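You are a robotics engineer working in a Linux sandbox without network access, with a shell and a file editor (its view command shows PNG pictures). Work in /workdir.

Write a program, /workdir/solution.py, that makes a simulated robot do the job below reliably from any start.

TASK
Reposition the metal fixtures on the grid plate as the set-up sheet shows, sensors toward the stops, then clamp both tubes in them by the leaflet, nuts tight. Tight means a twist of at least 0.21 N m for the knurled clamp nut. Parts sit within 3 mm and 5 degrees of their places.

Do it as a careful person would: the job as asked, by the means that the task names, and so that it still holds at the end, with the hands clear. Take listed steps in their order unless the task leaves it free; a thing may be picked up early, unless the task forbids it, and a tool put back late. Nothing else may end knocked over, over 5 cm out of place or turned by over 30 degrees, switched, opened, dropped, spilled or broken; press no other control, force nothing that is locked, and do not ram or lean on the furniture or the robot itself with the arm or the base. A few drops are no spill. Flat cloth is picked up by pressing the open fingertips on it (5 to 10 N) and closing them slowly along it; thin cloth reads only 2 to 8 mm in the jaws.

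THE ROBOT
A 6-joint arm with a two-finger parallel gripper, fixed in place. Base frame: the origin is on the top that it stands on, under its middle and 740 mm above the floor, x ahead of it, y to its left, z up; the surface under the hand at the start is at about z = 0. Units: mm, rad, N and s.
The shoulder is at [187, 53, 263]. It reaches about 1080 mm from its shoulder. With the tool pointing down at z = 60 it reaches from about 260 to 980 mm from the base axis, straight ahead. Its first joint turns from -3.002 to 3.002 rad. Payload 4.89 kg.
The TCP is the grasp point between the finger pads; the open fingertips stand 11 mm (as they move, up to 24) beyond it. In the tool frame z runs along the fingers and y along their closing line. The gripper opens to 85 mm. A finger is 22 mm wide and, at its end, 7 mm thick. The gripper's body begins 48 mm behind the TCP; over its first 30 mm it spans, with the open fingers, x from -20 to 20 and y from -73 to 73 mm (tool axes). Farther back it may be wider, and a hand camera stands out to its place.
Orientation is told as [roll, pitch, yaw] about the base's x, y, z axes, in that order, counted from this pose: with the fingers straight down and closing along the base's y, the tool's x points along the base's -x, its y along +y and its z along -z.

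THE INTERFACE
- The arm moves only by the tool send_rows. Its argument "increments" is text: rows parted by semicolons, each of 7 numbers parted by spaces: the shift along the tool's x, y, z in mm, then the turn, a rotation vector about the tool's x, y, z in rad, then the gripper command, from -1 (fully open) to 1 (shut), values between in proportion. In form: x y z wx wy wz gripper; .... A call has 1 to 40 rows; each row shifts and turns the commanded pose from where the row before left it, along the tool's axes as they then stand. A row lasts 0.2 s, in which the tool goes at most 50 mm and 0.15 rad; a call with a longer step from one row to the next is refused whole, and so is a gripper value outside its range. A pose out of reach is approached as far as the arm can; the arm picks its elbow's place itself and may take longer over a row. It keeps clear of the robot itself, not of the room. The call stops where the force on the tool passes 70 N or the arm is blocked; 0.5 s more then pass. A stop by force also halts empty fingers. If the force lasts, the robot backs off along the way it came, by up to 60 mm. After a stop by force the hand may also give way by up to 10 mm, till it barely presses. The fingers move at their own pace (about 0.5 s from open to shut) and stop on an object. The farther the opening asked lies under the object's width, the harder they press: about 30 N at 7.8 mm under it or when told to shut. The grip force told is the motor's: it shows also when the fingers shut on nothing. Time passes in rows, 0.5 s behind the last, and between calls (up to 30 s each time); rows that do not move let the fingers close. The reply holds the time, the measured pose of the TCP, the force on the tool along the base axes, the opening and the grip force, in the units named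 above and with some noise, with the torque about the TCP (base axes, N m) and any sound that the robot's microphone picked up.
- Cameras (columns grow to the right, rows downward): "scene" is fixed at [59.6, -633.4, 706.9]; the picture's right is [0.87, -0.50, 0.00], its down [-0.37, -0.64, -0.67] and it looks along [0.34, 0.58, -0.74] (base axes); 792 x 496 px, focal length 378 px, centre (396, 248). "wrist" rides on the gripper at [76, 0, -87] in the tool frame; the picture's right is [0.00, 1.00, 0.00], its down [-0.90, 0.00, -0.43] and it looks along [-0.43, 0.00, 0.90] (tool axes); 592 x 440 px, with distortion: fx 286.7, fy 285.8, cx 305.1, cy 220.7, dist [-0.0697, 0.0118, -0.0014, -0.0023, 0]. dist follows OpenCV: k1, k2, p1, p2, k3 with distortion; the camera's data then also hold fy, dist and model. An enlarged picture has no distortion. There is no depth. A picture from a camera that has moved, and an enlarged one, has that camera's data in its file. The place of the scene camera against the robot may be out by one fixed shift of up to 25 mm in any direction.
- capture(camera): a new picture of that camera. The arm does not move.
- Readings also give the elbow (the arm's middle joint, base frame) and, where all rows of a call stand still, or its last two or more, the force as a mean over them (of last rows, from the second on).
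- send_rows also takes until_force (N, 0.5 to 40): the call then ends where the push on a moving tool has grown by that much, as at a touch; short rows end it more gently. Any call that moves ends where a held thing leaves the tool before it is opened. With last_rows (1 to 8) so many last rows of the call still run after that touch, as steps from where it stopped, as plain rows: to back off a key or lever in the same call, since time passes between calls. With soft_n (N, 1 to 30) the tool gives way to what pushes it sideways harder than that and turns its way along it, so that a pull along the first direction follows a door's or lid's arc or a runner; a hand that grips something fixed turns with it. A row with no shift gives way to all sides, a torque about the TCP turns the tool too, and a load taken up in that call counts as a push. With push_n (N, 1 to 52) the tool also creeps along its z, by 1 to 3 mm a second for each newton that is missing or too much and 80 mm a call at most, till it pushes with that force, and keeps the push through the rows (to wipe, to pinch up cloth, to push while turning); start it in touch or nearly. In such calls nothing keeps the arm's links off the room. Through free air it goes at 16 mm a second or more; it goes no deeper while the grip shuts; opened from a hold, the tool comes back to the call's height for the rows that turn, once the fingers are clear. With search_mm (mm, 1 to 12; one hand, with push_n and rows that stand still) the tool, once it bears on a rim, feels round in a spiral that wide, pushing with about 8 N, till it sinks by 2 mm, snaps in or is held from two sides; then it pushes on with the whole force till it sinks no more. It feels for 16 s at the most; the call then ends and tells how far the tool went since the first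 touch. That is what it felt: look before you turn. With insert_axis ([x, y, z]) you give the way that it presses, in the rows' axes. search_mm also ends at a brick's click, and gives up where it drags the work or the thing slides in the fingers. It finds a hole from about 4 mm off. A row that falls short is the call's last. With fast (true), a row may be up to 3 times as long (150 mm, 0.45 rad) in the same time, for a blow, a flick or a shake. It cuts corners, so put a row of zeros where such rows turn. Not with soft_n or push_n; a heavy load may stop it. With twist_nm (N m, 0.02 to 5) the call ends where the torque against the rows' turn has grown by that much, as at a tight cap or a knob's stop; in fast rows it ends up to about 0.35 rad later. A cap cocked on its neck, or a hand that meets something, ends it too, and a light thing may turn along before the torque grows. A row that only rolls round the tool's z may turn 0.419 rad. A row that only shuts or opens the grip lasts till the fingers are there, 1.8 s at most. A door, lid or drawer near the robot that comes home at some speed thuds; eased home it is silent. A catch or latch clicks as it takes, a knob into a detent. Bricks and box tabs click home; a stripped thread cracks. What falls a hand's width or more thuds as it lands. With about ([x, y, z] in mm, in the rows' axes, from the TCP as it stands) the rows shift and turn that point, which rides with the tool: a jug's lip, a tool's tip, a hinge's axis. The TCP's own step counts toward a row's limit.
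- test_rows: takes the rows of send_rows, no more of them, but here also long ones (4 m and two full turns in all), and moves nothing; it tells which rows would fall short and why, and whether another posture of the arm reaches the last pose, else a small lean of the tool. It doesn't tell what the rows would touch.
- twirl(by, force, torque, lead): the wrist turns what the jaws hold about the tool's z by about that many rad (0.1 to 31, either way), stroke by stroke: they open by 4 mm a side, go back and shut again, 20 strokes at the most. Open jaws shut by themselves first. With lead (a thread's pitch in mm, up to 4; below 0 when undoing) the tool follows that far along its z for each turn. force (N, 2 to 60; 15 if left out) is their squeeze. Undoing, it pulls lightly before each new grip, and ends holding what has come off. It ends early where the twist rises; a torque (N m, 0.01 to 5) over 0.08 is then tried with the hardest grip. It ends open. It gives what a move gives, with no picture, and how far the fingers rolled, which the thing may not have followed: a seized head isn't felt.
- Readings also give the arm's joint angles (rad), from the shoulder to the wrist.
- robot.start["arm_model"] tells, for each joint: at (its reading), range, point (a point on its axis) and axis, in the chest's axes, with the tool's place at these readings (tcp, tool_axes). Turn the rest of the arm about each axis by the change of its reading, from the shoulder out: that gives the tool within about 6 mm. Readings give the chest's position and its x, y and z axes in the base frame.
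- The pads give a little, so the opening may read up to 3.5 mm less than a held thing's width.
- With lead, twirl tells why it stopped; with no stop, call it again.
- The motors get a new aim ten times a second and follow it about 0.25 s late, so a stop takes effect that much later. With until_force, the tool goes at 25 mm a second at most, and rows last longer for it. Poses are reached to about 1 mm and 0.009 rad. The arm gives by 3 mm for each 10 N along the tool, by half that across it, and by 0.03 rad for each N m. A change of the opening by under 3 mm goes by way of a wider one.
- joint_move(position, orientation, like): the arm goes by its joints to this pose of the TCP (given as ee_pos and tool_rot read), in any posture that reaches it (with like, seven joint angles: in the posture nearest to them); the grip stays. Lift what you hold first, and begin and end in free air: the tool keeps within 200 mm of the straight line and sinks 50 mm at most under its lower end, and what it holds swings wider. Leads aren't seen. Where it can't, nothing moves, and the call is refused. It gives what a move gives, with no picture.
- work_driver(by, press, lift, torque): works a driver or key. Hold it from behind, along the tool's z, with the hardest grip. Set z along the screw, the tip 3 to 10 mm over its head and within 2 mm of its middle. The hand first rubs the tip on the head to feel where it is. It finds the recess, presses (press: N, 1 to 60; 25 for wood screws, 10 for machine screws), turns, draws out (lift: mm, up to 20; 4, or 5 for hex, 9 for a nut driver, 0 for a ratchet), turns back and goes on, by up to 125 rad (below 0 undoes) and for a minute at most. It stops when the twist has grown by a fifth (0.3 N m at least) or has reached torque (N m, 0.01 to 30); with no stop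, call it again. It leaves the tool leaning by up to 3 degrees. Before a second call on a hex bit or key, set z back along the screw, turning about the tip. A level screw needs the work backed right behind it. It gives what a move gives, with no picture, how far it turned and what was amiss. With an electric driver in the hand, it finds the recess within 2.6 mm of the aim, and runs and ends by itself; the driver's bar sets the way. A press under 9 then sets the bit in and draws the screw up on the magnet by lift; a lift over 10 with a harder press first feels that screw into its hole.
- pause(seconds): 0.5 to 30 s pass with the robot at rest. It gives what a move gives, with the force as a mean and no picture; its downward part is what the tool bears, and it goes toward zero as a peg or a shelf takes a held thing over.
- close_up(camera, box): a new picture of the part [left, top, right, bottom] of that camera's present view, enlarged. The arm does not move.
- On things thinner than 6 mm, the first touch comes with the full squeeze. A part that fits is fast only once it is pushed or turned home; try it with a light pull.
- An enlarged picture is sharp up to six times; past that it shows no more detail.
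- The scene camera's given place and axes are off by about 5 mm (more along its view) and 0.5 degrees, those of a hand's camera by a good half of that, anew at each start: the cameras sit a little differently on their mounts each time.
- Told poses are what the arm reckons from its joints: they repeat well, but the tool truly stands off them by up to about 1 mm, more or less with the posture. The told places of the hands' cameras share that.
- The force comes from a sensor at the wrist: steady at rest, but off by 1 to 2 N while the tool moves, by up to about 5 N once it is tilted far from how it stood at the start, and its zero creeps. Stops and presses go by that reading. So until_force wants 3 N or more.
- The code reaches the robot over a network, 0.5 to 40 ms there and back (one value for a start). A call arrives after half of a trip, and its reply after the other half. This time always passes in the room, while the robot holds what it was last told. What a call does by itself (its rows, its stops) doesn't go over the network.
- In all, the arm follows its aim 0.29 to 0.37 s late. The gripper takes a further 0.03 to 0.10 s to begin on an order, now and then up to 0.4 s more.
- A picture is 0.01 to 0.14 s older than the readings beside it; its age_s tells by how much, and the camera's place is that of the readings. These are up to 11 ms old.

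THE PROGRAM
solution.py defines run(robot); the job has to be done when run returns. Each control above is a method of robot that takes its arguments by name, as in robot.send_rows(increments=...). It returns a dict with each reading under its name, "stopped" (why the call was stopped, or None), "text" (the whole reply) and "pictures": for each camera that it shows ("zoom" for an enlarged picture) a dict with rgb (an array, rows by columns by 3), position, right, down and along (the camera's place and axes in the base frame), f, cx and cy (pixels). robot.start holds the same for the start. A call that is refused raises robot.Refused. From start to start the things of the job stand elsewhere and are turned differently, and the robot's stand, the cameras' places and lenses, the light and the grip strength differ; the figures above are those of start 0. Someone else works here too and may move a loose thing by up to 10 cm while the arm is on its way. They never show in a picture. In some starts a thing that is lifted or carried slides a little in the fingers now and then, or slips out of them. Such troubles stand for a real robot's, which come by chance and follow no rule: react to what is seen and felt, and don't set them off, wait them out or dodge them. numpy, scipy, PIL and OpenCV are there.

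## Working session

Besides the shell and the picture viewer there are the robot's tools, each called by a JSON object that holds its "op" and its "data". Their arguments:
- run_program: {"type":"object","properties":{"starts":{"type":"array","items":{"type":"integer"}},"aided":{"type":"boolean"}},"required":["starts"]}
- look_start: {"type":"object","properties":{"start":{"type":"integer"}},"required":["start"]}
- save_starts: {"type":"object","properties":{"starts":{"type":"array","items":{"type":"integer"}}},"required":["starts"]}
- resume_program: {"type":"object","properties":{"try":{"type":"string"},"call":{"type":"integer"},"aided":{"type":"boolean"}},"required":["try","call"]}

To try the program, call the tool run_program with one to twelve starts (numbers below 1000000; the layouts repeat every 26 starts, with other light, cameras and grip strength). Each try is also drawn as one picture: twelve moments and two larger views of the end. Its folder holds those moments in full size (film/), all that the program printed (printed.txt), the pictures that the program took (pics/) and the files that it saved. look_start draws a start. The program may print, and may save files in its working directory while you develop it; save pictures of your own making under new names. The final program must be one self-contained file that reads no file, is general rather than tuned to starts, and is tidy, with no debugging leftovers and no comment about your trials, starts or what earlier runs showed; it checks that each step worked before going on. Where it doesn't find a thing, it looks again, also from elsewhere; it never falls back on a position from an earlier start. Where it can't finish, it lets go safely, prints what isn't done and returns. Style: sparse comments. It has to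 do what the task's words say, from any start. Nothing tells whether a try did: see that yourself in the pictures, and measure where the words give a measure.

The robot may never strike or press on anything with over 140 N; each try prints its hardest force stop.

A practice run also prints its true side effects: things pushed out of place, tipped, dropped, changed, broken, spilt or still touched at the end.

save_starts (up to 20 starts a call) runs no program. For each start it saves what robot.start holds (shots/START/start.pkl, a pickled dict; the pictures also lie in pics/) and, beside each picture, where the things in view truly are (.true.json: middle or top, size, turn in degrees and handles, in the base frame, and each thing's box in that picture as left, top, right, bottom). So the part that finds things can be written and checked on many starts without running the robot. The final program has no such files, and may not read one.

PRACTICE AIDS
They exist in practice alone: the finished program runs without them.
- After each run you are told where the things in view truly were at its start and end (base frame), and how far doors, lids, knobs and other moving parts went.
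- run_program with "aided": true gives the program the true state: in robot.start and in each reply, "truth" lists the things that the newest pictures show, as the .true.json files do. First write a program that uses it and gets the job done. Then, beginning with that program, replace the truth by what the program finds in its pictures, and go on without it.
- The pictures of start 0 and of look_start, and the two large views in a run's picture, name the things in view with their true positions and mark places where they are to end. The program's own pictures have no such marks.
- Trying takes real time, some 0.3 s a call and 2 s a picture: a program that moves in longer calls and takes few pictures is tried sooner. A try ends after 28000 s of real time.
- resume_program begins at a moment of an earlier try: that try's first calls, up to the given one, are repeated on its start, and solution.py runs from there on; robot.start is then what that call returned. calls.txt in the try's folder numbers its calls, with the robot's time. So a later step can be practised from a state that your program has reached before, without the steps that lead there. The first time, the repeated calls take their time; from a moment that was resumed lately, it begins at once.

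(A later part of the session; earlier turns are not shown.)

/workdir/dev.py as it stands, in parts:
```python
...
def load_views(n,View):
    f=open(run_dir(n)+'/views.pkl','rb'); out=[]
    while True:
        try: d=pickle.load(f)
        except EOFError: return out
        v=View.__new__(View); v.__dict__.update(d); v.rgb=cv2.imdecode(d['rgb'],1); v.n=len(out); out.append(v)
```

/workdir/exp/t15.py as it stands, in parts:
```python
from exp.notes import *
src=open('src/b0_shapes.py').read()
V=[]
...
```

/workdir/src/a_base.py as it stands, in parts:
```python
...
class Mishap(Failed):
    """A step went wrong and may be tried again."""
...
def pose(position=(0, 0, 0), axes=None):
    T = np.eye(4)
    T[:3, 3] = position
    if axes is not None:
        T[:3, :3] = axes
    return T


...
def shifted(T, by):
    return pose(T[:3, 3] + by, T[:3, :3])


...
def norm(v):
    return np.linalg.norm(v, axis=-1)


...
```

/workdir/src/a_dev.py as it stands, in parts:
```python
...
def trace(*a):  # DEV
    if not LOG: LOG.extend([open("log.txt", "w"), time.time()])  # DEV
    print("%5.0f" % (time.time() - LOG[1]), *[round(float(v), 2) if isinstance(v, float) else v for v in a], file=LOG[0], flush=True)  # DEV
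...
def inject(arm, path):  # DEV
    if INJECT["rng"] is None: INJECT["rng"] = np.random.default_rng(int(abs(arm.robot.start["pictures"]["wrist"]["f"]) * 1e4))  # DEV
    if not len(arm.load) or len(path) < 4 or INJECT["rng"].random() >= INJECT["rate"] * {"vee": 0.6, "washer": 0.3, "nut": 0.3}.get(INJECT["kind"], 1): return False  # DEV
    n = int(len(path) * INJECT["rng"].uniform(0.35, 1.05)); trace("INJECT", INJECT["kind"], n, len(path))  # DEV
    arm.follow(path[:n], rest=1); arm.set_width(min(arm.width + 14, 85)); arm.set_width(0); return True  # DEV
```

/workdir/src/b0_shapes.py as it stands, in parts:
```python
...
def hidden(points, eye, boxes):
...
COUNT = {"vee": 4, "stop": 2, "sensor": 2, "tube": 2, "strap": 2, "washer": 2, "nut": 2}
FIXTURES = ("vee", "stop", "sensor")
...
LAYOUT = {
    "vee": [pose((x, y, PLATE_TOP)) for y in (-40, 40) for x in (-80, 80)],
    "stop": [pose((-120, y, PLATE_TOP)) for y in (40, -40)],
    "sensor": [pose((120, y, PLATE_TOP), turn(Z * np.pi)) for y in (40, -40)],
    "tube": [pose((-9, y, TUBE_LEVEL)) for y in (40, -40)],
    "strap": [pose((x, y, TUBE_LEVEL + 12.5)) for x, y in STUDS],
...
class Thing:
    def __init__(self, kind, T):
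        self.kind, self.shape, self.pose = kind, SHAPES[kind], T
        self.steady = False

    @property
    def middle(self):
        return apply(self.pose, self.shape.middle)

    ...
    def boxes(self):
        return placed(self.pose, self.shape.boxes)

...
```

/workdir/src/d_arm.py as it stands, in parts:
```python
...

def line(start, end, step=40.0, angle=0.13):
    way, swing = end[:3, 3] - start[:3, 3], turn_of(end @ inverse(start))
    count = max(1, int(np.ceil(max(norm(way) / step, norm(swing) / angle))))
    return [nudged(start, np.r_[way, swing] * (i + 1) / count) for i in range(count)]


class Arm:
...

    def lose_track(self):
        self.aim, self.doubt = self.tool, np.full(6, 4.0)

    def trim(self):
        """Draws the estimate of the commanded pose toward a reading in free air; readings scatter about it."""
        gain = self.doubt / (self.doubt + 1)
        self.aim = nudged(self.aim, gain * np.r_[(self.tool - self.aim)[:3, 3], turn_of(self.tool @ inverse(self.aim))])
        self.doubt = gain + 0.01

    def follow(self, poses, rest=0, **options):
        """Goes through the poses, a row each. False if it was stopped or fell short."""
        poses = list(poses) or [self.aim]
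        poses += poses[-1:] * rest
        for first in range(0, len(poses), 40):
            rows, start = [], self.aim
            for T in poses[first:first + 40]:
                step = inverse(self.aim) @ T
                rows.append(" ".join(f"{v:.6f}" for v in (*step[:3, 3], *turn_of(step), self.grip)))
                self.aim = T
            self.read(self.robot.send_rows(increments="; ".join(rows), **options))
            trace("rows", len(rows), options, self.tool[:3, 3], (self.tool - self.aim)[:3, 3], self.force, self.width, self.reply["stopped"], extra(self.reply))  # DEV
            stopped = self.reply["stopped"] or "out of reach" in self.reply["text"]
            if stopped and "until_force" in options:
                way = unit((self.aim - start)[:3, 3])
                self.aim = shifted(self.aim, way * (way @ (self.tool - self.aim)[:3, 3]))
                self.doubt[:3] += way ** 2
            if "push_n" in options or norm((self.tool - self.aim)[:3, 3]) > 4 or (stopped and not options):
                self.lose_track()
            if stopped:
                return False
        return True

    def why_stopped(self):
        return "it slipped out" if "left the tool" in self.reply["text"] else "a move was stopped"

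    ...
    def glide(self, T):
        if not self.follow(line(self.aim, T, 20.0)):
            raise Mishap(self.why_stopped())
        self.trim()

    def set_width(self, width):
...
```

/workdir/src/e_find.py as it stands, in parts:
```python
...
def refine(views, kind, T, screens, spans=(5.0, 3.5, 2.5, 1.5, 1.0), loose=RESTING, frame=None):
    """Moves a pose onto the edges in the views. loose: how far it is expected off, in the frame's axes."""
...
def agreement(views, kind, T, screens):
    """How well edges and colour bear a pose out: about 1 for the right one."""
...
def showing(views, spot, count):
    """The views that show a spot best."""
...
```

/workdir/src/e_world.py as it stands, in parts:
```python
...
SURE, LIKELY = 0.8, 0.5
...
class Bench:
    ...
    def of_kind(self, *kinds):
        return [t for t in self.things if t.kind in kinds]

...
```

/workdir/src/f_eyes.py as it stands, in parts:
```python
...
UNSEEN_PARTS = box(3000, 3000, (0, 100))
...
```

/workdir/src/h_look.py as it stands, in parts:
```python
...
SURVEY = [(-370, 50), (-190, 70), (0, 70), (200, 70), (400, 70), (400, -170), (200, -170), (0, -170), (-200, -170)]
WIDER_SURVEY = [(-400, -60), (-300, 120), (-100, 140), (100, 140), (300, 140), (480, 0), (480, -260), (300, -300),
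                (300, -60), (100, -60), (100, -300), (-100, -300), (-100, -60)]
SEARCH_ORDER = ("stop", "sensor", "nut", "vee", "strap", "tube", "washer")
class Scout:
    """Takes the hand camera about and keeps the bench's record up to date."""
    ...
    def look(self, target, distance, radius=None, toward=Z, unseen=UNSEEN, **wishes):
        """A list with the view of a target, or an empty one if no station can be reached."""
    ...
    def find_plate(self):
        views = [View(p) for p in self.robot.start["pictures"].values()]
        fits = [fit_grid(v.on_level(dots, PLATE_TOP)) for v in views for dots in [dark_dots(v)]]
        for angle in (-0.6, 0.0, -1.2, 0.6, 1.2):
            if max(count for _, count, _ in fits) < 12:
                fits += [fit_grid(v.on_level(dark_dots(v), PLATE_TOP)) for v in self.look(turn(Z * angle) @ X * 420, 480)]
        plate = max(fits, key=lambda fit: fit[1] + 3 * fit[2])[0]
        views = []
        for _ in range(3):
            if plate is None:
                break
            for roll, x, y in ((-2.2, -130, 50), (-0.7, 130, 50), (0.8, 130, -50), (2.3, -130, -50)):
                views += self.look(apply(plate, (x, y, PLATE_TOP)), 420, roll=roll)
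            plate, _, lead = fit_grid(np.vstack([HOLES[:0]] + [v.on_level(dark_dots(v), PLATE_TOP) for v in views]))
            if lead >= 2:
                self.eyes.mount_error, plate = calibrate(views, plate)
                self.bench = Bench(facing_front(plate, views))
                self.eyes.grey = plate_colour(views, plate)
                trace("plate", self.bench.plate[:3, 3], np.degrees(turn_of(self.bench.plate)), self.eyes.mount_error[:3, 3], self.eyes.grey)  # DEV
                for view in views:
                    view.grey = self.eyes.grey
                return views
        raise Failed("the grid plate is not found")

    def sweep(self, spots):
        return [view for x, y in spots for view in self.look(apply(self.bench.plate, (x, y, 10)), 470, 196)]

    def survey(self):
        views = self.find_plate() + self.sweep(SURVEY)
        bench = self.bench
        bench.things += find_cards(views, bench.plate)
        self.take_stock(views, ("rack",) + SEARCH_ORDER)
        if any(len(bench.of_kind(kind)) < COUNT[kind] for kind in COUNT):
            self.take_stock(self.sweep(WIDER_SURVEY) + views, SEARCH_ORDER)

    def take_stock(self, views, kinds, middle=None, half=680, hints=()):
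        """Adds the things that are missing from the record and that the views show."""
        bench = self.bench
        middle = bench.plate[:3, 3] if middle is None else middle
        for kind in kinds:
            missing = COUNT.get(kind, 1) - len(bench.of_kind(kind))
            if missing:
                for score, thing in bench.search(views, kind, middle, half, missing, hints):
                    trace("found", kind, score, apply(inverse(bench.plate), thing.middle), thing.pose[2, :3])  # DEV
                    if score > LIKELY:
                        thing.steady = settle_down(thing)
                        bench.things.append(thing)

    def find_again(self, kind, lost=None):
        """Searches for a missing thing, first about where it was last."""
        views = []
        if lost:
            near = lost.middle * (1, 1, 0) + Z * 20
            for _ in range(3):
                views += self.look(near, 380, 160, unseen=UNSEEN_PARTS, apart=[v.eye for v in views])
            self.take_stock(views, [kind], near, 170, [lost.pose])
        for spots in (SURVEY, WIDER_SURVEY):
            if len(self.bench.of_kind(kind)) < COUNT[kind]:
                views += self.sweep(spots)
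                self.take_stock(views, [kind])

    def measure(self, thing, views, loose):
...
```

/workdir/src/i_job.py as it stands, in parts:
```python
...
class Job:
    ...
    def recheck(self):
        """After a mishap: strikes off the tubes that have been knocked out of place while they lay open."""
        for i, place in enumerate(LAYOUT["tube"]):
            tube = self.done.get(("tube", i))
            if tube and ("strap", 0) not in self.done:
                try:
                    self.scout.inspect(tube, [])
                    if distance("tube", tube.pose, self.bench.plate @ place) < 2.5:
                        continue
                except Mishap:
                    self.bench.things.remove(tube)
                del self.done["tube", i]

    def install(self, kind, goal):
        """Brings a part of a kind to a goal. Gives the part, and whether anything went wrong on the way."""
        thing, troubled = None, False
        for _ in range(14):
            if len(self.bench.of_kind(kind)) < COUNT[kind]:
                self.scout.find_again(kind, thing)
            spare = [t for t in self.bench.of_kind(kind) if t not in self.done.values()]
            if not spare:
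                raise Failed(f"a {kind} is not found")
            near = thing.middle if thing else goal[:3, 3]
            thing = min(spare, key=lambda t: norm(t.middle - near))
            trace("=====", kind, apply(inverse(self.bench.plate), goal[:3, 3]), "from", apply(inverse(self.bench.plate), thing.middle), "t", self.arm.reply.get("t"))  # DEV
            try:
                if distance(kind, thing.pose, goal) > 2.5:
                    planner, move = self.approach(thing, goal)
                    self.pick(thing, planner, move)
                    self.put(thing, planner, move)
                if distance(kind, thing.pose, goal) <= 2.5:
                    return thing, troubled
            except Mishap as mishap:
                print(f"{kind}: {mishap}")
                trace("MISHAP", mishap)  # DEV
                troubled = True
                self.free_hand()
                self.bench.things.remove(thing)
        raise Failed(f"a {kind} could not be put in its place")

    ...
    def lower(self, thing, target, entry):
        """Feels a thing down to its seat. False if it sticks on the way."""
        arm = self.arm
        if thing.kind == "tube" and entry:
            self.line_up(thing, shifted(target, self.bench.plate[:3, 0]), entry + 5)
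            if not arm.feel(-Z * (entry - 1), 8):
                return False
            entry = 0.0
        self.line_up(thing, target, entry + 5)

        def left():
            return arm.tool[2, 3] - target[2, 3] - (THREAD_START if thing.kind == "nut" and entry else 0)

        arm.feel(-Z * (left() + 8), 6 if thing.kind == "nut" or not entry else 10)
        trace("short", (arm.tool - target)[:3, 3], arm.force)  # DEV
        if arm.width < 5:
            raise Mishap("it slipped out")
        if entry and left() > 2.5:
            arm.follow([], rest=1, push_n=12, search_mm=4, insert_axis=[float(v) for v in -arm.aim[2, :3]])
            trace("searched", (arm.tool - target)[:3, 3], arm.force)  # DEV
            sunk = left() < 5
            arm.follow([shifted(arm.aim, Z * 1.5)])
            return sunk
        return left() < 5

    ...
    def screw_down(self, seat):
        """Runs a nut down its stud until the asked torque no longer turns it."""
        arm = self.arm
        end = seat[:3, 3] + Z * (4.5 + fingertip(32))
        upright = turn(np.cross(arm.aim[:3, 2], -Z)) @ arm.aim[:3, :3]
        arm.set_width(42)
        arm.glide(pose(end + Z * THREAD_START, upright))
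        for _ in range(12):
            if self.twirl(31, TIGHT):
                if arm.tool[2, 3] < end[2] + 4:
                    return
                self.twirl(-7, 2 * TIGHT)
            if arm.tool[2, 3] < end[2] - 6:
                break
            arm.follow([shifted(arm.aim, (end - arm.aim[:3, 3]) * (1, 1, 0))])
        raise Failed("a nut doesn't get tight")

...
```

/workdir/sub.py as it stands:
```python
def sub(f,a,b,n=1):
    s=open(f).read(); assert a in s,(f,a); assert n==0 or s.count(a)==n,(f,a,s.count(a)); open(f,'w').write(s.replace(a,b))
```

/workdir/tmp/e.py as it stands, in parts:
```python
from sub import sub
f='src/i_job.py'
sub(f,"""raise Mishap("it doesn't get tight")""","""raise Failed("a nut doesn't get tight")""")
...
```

View /workdir/tmp/a.png

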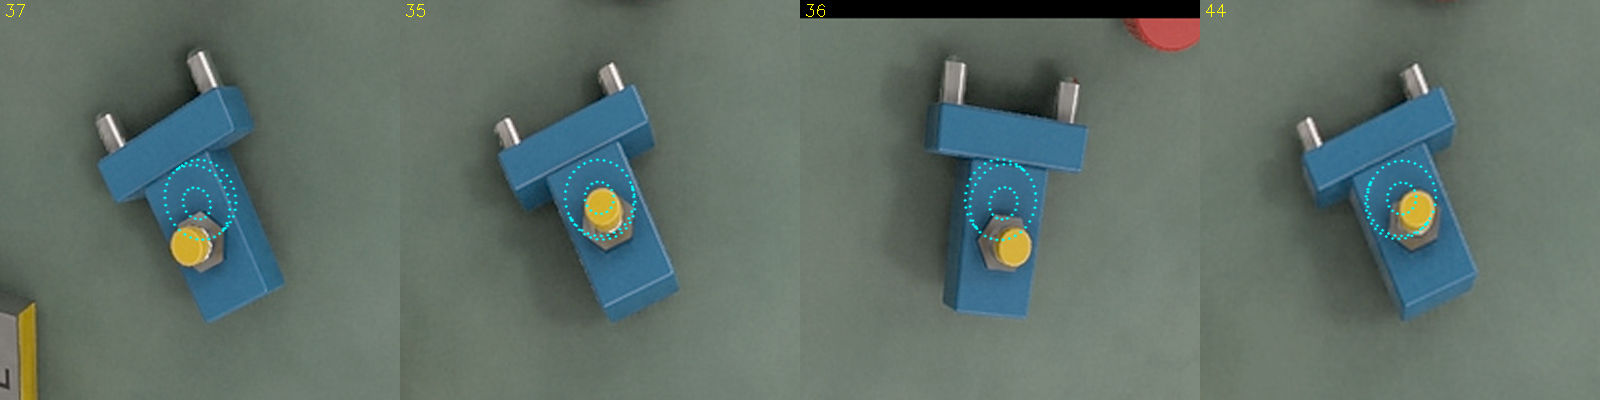

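```bash
cd /workdir && cat > tmp/p.py <<'E'
from sub import sub
a='src/d_arm.py'; j='src/i_job.py'; h='src/h_look.py'
sub(a,'''            if "push_n" in options or norm((self.tool - self.aim)[:3, 3]) > 4 or (stopped and not options):
                self.lose_track()
''','''            if "push_n" in options:
                self.lose_track(GIVE * self.force)
            elif norm((self.tool - self.aim)[:3, 3]) > 4 or (stopped and not options):
                self.lose_track()
''')
sub(a,'''    def lose_track(self):
        self.aim, self.doubt = self.tool, np.full(6, 4.0)
''','''    def lose_track(self, pushed_by=0.0):
        self.aim, self.doubt = shifted(self.tool, -pushed_by), np.full(6, 4.0)
''')
sub(a,'''def line(start, end''','''GIVE = 0.35  # mm for each N


def line(start, end''')
sub(a,'''        if not self.follow(line(self.aim, T, 20.0)):
            raise Mishap(self.why_stopped())
        self.trim()
''','''        for _ in range(3):
            if not self.follow(line(self.aim, T, 20.0)):
                raise Mishap(self.why_stopped())
            self.trim()
            if norm((self.aim - T)[:3, 3]) < 1.3:
                break
''')
sub(j,"            arm.follow([shifted(arm.aim, Z * 1.5)])\n","            arm.follow([arm.tool])\n")
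sub(j,'''            if arm.tool[2, 3] < end[2] - 6:
                break
            arm.follow([shifted(arm.aim, (end - arm.aim[:3, 3]) * (1, 1, 0))])
''','''            arm.follow([pose((*end[:2], max(arm.aim[2, 3], end[2] - 1)), arm.aim[:3, :3])])
''')
sub(h,'''    def find_again(self, kind, lost=None):
        """Searches for a missing thing, first about where it was last."""
        views = []
        if lost:
            near = lost.middle * (1, 1, 0) + Z * 20
            for _ in range(3):
                views += self.look(near, 380, 160, unseen=UNSEEN_PARTS, apart=[v.eye for v in views])
            self.take_stock(views, [kind], near, 170, [lost.pose])
        for spots in (SURVEY, WIDER_SURVEY):
            if len(self.bench.of_kind(kind)) < COUNT[kind]:
                views += self.sweep(spots)
                self.take_stock(views, [kind])
''','''    def strike_off_moved(self, views):
        """Takes the loose things off the record that the views don't bear out, and gives them."""
        bench, moved = self.bench, []
        for thing in bench.of_kind(*COUNT):
            others = bench.boxes(thing)
            top = thing.middle[None] + Z * 3
            clear = showing([v for v in views if not hidden(top, v.eye, others)[0]], thing.middle, 3)
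            if len(clear) > 1 and not thing.installed:
                seen = refine(clear, thing.kind, thing.pose, others)
                if agreement(clear, thing.kind, seen, others) < LIKELY:
                    moved.append(thing)
        bench.things = [t for t in bench.things if t not in moved]
        trace("moved", [(t.kind, t.middle) for t in moved])  # DEV
        return moved

    def find_again(self, kind, lost=None):
        """Searches for a missing thing, first about where it was last, and for what it has pushed aside."""
        def search(*area):
            gone = self.strike_off_moved(views) + [lost] * bool(lost)
            self.take_stock(views, [k for k in SEARCH_ORDER if k == kind or any(t.kind == k for t in gone)], gone, *area)

        views = []
        if lost:
            near = lost.middle * (1, 1, 0) + Z * 20
            for _ in range(3):
                views += self.look(near, 380, 160, unseen=UNSEEN_PARTS, apart=[v.eye for v in views])
            search(near, 170)
        for spots in (SURVEY, WIDER_SURVEY):
            if len(self.bench.of_kind(kind)) < COUNT[kind]:
                views += self.sweep(spots)
                search()
''')
sub(h,"def take_stock(self, views, kinds, middle=None, half=680, hints=()):","def take_stock(self, views, kinds, gone=(), middle=None, half=680):")
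sub(h,'''            if missing:
''','''            if missing:
                hints = [t.pose for t in gone if t.kind == kind]
''')
sub('src/b0_shapes.py',"        self.steady = False\n","        self.steady = self.installed = False\n")
sub(j,"spare = [t for t in self.bench.of_kind(kind) if t not in self.done.values()]","spare = [t for t in self.bench.of_kind(kind) if not t.installed]")
sub(j,'''                    return thing, troubled
''','''                    thing.installed = True
                    return thing, troubled
''')
sub(j,'''                del self.done["tube", i]
''','''                self.done.pop(("tube", i)).installed = False
''')
sub('src/a_dev.py','int(abs(arm.robot.start["pictures"]["wrist"]["f"]) * 1e4)','int(arm.robot.start["pictures"]["wrist"]["rgb"].sum())')
E
./py tmp/p.py; ./build; cat > exp/t28.py <<'E'
from exp.t24 import *
vs0,B=survey('19_24'); vs=load_views('19_24',View)
S=Scout.__new__(Scout); S.bench=B; G['trace']=print
sens=B.of_kind('sensor'); B.things=[t for t in B.things if t.kind not in FIXTURES]
for k in FIXTURES:
    for T in LAYOUT[k][:1 if k=='sensor' else 4]: t=Thing(k,B.plate@T); t.installed=True; B.things.append(t)
near=np.array([544,-479,20.]); t0=time.time()
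gone=S.strike_off_moved(vs[35:38]); S.take_stock(vs[35:38],['sensor']+[t.kind for t in gone],gone,near,170); print(time.time()-t0)
S.strike_off_moved(vs[35:47])
E
./py exp/t28.py;  n=$(grep -n "MISHAP it slipped" runs/019_start13/log.txt | tail -1 | cut -d: -f1); tail -n +$n runs/019_start13/log.txt | grep "found\|MISHAP\|plan w" | head -5;  grep -A12 INJECT runs/019_*/log.txt | grep "found\|INJECT" | cut -c10-120
```

```text
1877 solution.py
19_24 rack 1.30 | stop 1.28 1.19 | sens 1.16 1.10 | nut 1.07 1.05 | vee 1.09 1.09 1.02 1.01 | stra 1.11 1.07 | tube 1.46 1.06 | wash 0.92 0.81
moved [('nut', array([ 655.64, -520.32,    9.81]))]
found sensor 1.097530869996911 [ 284.61 -199.41   15.36] [0.98 0.01 0.19]
found nut 0.5680466927651187 [ 363.63 -190.25   16.36] [0.   1.   0.03]
3.123419761657715
moved [('nut', array([ 684.6 , -536.45,   16.  ]))]
  395 MISHAP it slipped out
  405 found washer 0.9 [278.13  39.17   3.1 ] [0.05 0.05 1.  ]
  405 plan w 24 cost 0.28 tilts 0.0 0.0 True True
  411 MISHAP the grip missed
  419 found washer 1.0 [257.22 -24.52   3.91] [-0.01 -0.01  1.  ]
start11/log.txt:  201 INJECT sensor 5 14
start13/log.txt:  211 INJECT sensor 9 24
start21/log.txt:  209 INJECT sensor 8 20
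start23/log.txt:  213 INJECT sensor 5 14
start6/log.txt:  200 INJECT sensor 6 16
```

```bash
cd /workdir && cat build && cat src/a_dev.py && wc -l src/*.py && ls runs | tail -20
```

```text
#!/bin/sh
cd /workdir; cat src/*.py > solution.py
[ "$1" = final ] && { grep -v '# DEV$' solution.py > /tmp/s.py; cp /tmp/s.py solution.py; }
python3 -m pyflakes solution.py 2>/dev/null; python3 -c "import solution"; wc -l solution.py
import time  # DEV
np.set_printoptions(precision=2, suppress=True, linewidth=200)  # DEV
LOG = []  # DEV
def trace(*a):  # DEV
    if not LOG: LOG.extend([open("log.txt", "w"), time.time()])  # DEV
    print("%5.0f" % (time.time() - LOG[1]), *[round(float(v), 2) if isinstance(v, float) else v for v in a], file=LOG[0], flush=True)  # DEV
def extra(r):  # DEV
    return [l for l in r["text"].split("\n") if l.split(":")[0] not in ("ee_pos", "tool_rot", "contact_force", "width", "joint angles", "elbow", "chest position", "chest axes", "joints allow a turn about the tool's z of") and not l.startswith("stopped")]  # DEV
VIEWS = []  # DEV
def keep(view):  # DEV
    import pickle  # DEV
    d = dict(view.__dict__); d["rgb"] = cv2.imencode(".jpg", d["rgb"], [1, 97, cv2.IMWRITE_JPEG_SAMPLING_FACTOR, 0x111111])[1]  # DEV
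    pickle.dump(d, open("views.pkl", "ab")); trace("VIEW", len(VIEWS)); view.n = len(VIEWS); VIEWS.append(0)  # DEV
DEBUG = False  # DEV
def note(views, kind, before, after, others):  # DEV
    import pickle  # DEV
    pickle.dump(([v.n for v in views], kind, before, after, others), open("notes.pkl", "ab"))  # DEV
INJECT = {"rate": 0.33, "kind": None, "rng": None}  # DEV
def inject(arm, path):  # DEV
    if INJECT["rng"] is None: INJECT["rng"] = np.random.default_rng(int(arm.robot.start["pictures"]["wrist"]["rgb"].sum()))  # DEV
    if not len(arm.load) or len(path) < 4 or INJECT["rng"].random() >= INJECT["rate"] * {"vee": 0.6, "washer": 0.3, "nut": 0.3}.get(INJECT["kind"], 1): return False  # DEV
    n = int(len(path) * INJECT["rng"].uniform(0.35, 1.05)); trace("INJECT", INJECT["kind"], n, len(path))  # DEV
    arm.follow(path[:n], rest=1); arm.set_width(min(arm.width + 14, 85)); arm.set_width(0); return True  # DEV
  150 src/a_base.py
   23 src/a_dev.py
  240 src/b0_shapes.py
  120 src/b_plate.py
   91 src/c_kin.py
  131 src/d_arm.py
  302 src/e_find.py
  122 src/e_world.py
   64 src/f_eyes.py
  200 src/g_plan.py
  131 src/h_look.py
  303 src/i_job.py
 1877 total
016_start12
017_start12
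018_start32
018_start34
018_start35
018_start39
018_start41
018_start42
018_start44
018_start46
018_start47
018_start48
018_start49
018_start50
019_start11
019_start13
019_start21
019_start23
019_start24
019_start6
```

```bash
cd /workdir && cat src/i_job.py
```

```text
# ---------------------------------------------------------------- the job

LEAD = 2.0
TIGHT = 0.35
THREAD_START = 7.3
HELD = (0.7, 0.6, 0.5, 0.004, 0.008, 0.008)
SLID = (0.7, 0.6, 1.5, 0.004, 0.02, 0.008)
SWUNG = (2.0, 0.6, 4.0, 0.004, 0.2, 0.008)


class Job:
    def __init__(self, robot):
        self.robot = robot
        self.arm = Arm(robot)
        self.scout = Scout(robot, self.arm)
        self.eyes = self.scout.eyes
        self.carried = self.held = None
        self.done = {}

    @property
    def bench(self):
        return self.scout.bench

    def left_to_do(self):
        return [(kind, i) for kind in LAYOUT for i in range(COUNT[kind]) if (kind, i) not in self.done]

    def run(self):
        self.scout.survey()
        for _ in range(2 * sum(COUNT.values())):
            if not self.left_to_do():
                return
            kind, i = self.left_to_do()[0]
            self.done[kind, i], troubled = self.install(kind, self.bench.plate @ LAYOUT[kind][i])
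            if troubled:
                self.recheck()
        raise Failed("parts keep leaving their places")

    def recheck(self):
        """After a mishap: strikes off the tubes that have been knocked out of place while they lay open."""
        for i, place in enumerate(LAYOUT["tube"]):
            tube = self.done.get(("tube", i))
            if tube and ("strap", 0) not in self.done:
                try:
                    self.scout.inspect(tube, [])
                    if distance("tube", tube.pose, self.bench.plate @ place) < 2.5:
                        continue
                except Mishap:
                    self.bench.things.remove(tube)
                self.done.pop(("tube", i)).installed = False

    def install(self, kind, goal):
        """Brings a part of a kind to a goal. Gives the part, and whether anything went wrong on the way."""
        thing, troubled = None, False
        for _ in range(14):
            if len(self.bench.of_kind(kind)) < COUNT[kind]:
                self.scout.find_again(kind, thing)
            spare = [t for t in self.bench.of_kind(kind) if not t.installed]
            if not spare:
                raise Failed(f"a {kind} is not found")
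            near = thing.middle if thing else goal[:3, 3]
            thing = min(spare, key=lambda t: norm(t.middle - near))
            trace("=====", kind, apply(inverse(self.bench.plate), goal[:3, 3]), "from", apply(inverse(self.bench.plate), thing.middle), "t", self.arm.reply.get("t"))  # DEV
            try:
                if distance(kind, thing.pose, goal) > 2.5:
                    planner, move = self.approach(thing, goal)
                    self.pick(thing, planner, move)
                    self.put(thing, planner, move)
                if distance(kind, thing.pose, goal) <= 2.5:
                    thing.installed = True
                    return thing, troubled
            except Mishap as mishap:
                print(f"{kind}: {mishap}")
                trace("MISHAP", mishap)  # DEV
                troubled = True
                self.free_hand()
                self.bench.things.remove(thing)
        raise Failed(f"a {kind} could not be put in its place")

    def hold(self, thing, held):
        self.carried, self.held = thing, held
        INJECT["kind"] = thing.kind  # DEV
        self.arm.load = join() if held is None else placed(held, thing.shape.boxes)

    def free_hand(self):
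        """Sets down what the hand still holds and lifts the hand clear."""
        arm, thing = self.arm, self.carried
        if self.held is not None:
            arm.follow([], rest=2)
            if arm.width > 5:
                arm.feel(Z * 45, 25, 5.0)
                rest = thing.shape.resting(pose(axes=(arm.tool @ self.held)[:3, :3]))
                planner = Planner(arm, self.bench, thing)
                tools = np.array([shifted(T, Z * 25) @ inverse(self.held) for T in planner.stopovers(rest)])
                with contextlib.suppress(Mishap):
                    arm.travel(tools[planner.best_tool(tools, arm.width)[1] or 0], planner.obstacles)
                arm.feel(-Z * arm.aim[2, 3], 6, 4.0)
            thing.pose = arm.tool @ self.held
            self.hold(thing, None)
        if arm.grip == 1:
            arm.set_width(arm.width + 8)
        arm.follow(line(arm.aim, shifted(arm.aim, Z * np.clip(170 - arm.aim[2, 3], 0, 85))))
        arm.set_width(85)

    def hover(self, thing, T):
        """The pose over T in which the open hand is clear of everything."""
        obstacles = self.bench.boxes()
        poses = [shifted(T, Z * (max(HOVER, 0.94 * thing.shape.radius) + extra)) for extra in (0, 15, 30, 50, 70)]
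        poses = poses[:1] + [above for above in poses[1:] if self.arm.reach.joints(above) is not None]
        return max(poses, key=lambda above: clearance(self.arm.boxes(above), obstacles, 15.0))

    def approach(self, thing, goal):
        """Brings the open hand over a thing and measures it there."""
        inspected = False
        for _ in range(7):
            planner, planned = Planner(self.arm, self.bench, thing), thing.pose
            move = planner.next_move(planned, goal)
            if move is None:
                if inspected:
                    self.work_free(thing, planner, goal)
                self.scout.inspect(thing, [])
                inspected = True
                continue
            grip = planned @ move.pick
            trace("plan w", move.grasp.width, "cost", move.grasp.cost, "tilts", np.degrees(tilt(grip)), np.degrees(tilt(move.end @ move.grasp.tool)), move.final, thing.steady)  # DEV
            self.arm.travel(self.hover(thing, grip), self.bench.boxes())
            views = [self.eyes.take(thing.middle, thing.shape.radius + 15)]
            self.scout.measure(thing, views, LEVELLED if thing.steady or inspected else RESTING)
            if not (thing.steady or inspected):
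                self.scout.inspect(thing, views)
                inspected = True
            elif distance(thing.kind, planned, thing.pose) < 4.0:
                return planner, move
        raise Mishap("it doesn't keep still")

    def work_free(self, thing, planner, goal):
        """Takes up a thing that no grasp reaches just as it lies or, failing that, drags it by its top."""
        arm, grip = self.arm, planner.rough_grip()
        if grip:
            T, opening = grip
            arm.travel(self.hover(thing, T), self.bench.boxes())
            arm.set_width(opening)
            arm.feel((T - arm.aim)[:3, 3], 8, 4.0)
            arm.set_width(0)
            self.hold(thing, inverse(arm.tool) @ thing.pose)
            raise Mishap("it has to be laid down elsewhere for a proper grip")
        T, shift = planner.dragging(goal)
        arm.travel(self.hover(thing, T), self.bench.boxes())
        arm.set_width(0)
        arm.glide(shifted(T, Z * 5))
        arm.feel(-Z * 20, 5)
        arm.follow([arm.aim] * 4 + line(arm.aim, shifted(arm.aim, shift), 2.0), push_n=7)
        thing.pose = shifted(thing.pose, shift)
        arm.glide(self.hover(thing, arm.aim))
        arm.set_width(85)

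    @staticmethod
    def opening(planner, T, width):
        roomy = (width + extra for extra in (18, 13, 9) if planner.room(shifted(T, Z * 5), width, width + extra) > 3)
        return next(roomy, width + 6)

    def pick(self, thing, planner, move):
        arm, width = self.arm, move.grasp.width
        grip = thing.pose @ move.pick
        arm.set_width(self.opening(planner, grip, width))
        top = apply(thing.pose, thing.shape.corners)[:, 2].max()
        drop = top + 12 - apply(grip, [(x, 0, fingertip(width)) for x in (-11, 11)])[:, 2].min()
        arm.glide(shifted(grip, Z * drop))
        if not arm.feel(grip[:3, 3] - arm.aim[:3, 3], 8, 4.0) and arm.tool[2, 3] > grip[2, 3] + 2:
            raise Mishap("the fingers met something")
        arm.set_width(0)
        if not width - 5 < arm.width < width + 2:
            raise Mishap("the grip missed")
        off = inverse(arm.tool) @ grip
        trace("gripped", arm.width, off[:3, 3], np.degrees(turn_of(off)))  # DEV
        if not arm.feel(Z * 20, 30, 5.0):
            raise Mishap("it didn't come along")
        self.hold(thing, pose(off[:3, 3] * (1, 0, 1), turn(turn_of(off) * Y)) @ inverse(move.grasp.tool))

    def sight(self, thing):
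        """Measures the held thing in the fingers. Gives the shift of the plate's holes in the same picture."""
        kind = thing.kind
        middle = apply(self.arm.tool @ self.held, thing.shape.middle)
        views = [self.eyes.take(middle - Z * 10, 70 if kind in FIXTURES else None)]
        tool, others = self.arm.tool, self.bench.boxes(thing)
        T, pads, side = tool @ self.held, apply(tool, Z * 12), unit(tool[:3, 1] * (1, 1, 0))
        frame = pose(axes=np.c_[np.cross(side, Z), side, Z])

        def fit(sunk, swung, loose, bonus):
            start = pose(pads - Z * sunk, turn(side * swung)) @ shifted(T, -pads)
            seen = refine(views, kind, start, others, (4.0, 2.5, 1.5, 1.0)[loose != SWUNG:], loose, frame)
            return agreement(views, kind, seen, others) + bonus, seen

        fits = [fit(0, 0, HELD, 0.1)] + [fit(sunk, 0, SLID, 0) for sunk in range(2, 7 if kind == "washer" else 15, 2)]
        if max(score for score, _ in fits) < 0.6 and kind not in ("washer", "nut"):
            fits += [fit(sunk, swung, SWUNG, -0.1) for sunk in (0, 6) for swung in (-0.3, -0.15, 0, 0.15, 0.3)]
        score, seen = max(fits, key=lambda item: item[0])
        shift = plate_shift(views[0], self.bench.plate)
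        trace("in hand", views[0].n, np.array([f[0] for f in fits]), (apply(seen, thing.shape.middle) - apply(T, thing.shape.middle)) @ frame[:3, :3], np.degrees(turn_of(seen @ inverse(T))) @ frame[:3, :3], "plate", shift @ frame[:3, :3])  # DEV
        note(views, kind, T, seen, others)  # DEV
        if score < 0.45:
            raise Mishap("it has shifted in the fingers")
        self.hold(thing, inverse(tool) @ seen)
        return shift

    def line_up(self, thing, target, height):
        """Goes over the target so that the thing's lowest part, not the TCP, is in line."""
        arm = self.arm
        if norm(turn_of(target @ inverse(arm.aim))) > 0.012:
            arm.glide(shifted(target, Z * (height + 4)))
        foot = apply(self.held, -Z * PIN * (thing.kind in FIXTURES))
        arm.glide(pose(apply(target, foot) - arm.tool[:3, :3] @ foot + Z * height, arm.aim[:3, :3]))

    def lower(self, thing, target, entry):
        """Feels a thing down to its seat. False if it sticks on the way."""
        arm = self.arm
        if thing.kind == "tube" and entry:
            self.line_up(thing, shifted(target, self.bench.plate[:3, 0]), entry + 5)
            if not arm.feel(-Z * (entry - 1), 8):
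                return False
            entry = 0.0
        self.line_up(thing, target, entry + 5)

        def left():
            return arm.tool[2, 3] - target[2, 3] - (THREAD_START if thing.kind == "nut" and entry else 0)

        arm.feel(-Z * (left() + 8), 6 if thing.kind == "nut" or not entry else 10)
        trace("short", (arm.tool - target)[:3, 3], arm.force)  # DEV
        if arm.width < 5:
            raise Mishap("it slipped out")
        if entry and left() > 2.5:
            arm.follow([], rest=1, push_n=12, search_mm=4, insert_axis=[float(v) for v in -arm.aim[2, :3]])
            trace("searched", (arm.tool - target)[:3, 3], arm.force)  # DEV
            sunk = left() < 5
            arm.follow([arm.tool])
            return sunk
        return left() < 5

    def twirl(self, by, torque):
        self.arm.read(self.robot.twirl(by=by, force=15, torque=torque, lead=float(np.sign(by) * LEAD)))
        self.arm.lose_track()
        trace("twirl", self.arm.tool[:3, 3], self.arm.reply["stopped"], extra(self.arm.reply))  # DEV
        if "nothing" in (self.arm.reply["stopped"] or ""):
            raise Mishap("it has come off the stud")
        return "torque asked for" in (self.arm.reply["stopped"] or "") and abs(self.arm.reply["fingers rolled"]) < 0.15

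    def screw_down(self, seat):
        """Runs a nut down its stud until the asked torque no longer turns it."""
        arm = self.arm
        end = seat[:3, 3] + Z * (4.5 + fingertip(32))
        upright = turn(np.cross(arm.aim[:3, 2], -Z)) @ arm.aim[:3, :3]
        arm.set_width(42)
        arm.glide(pose(end + Z * THREAD_START, upright))
        for _ in range(12):
            if self.twirl(31, TIGHT):
                if arm.tool[2, 3] < end[2] + 4:
                    return
                self.twirl(-7, 2 * TIGHT)
            arm.follow([pose((*end[:2], max(arm.aim[2, 3], end[2] - 1)), arm.aim[:3, :3])])
        raise Failed("a nut doesn't get tight")

    def put(self, thing, planner, move):
        """Carries the held thing to the end of a move, lets go and measures it there."""
        arm = self.arm
        entry = ENTRY[thing.kind] if move.final or thing.shape.lowest(move.end) > 1 else 0.0
        arm.travel(shifted(move.end, Z * (entry + 20)) @ inverse(self.held), planner.obstacles)
        for _ in range(3):
            seat = shifted(move.end, self.sight(thing))
            target = seat @ inverse(self.held)
            swung = norm(turn_of(target @ inverse(arm.aim)))
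            if swung > 0.05 and planner.best_tool(target[None], move.grasp.width)[1] is None:
                raise Mishap("it has turned in the fingers")
            if self.lower(thing, target, entry) or not entry:
                break
            arm.glide(shifted(arm.aim, Z * (target[2, 3] + entry + 14 - arm.aim[2, 3])))
        else:
            raise Mishap("it doesn't go in")
        thing.pose = move.end
        self.hold(thing, None)
        if thing.kind == "nut" and move.final:
            self.screw_down(seat)
        arm.set_width(self.opening(planner, arm.tool, move.grasp.width))
        arm.glide(self.hover(thing, arm.aim))
        arm.set_width(85)
        view = self.eyes.take(thing.middle, max(thing.shape.radius + 15, 80))
        view.correct(inverse(view.told) @ shifted(view.pose, -plate_shift(view, self.bench.plate)))
        self.scout.measure(thing, [view], LEVELLED)
        thing.steady = distance(thing.kind, thing.pose, move.end) <= 2.5
        trace("placed", thing.steady, distance(thing.kind, thing.pose, move.end))  # DEV

    def stand_clear(self):
        self.free_hand()
        if self.bench:
            self.scout.look(self.bench.plate[:3, 3], 420, unseen=join())


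def run(robot):
    if "wrist" not in (robot.start.get("pictures") or {}): robot.start["pictures"] = {c: robot.capture(camera=c)["pictures"][c] for c in ("scene", "wrist")}  # DEV
    job = Job(robot)
    try:
        job.run()
    except (Failed, robot.Refused) as failure:
        print(f"Stopped: {failure}. Not done:", ", ".join(f"{kind} {i + 1}" for kind, i in job.left_to_do()))
    job.stand_clear()
```

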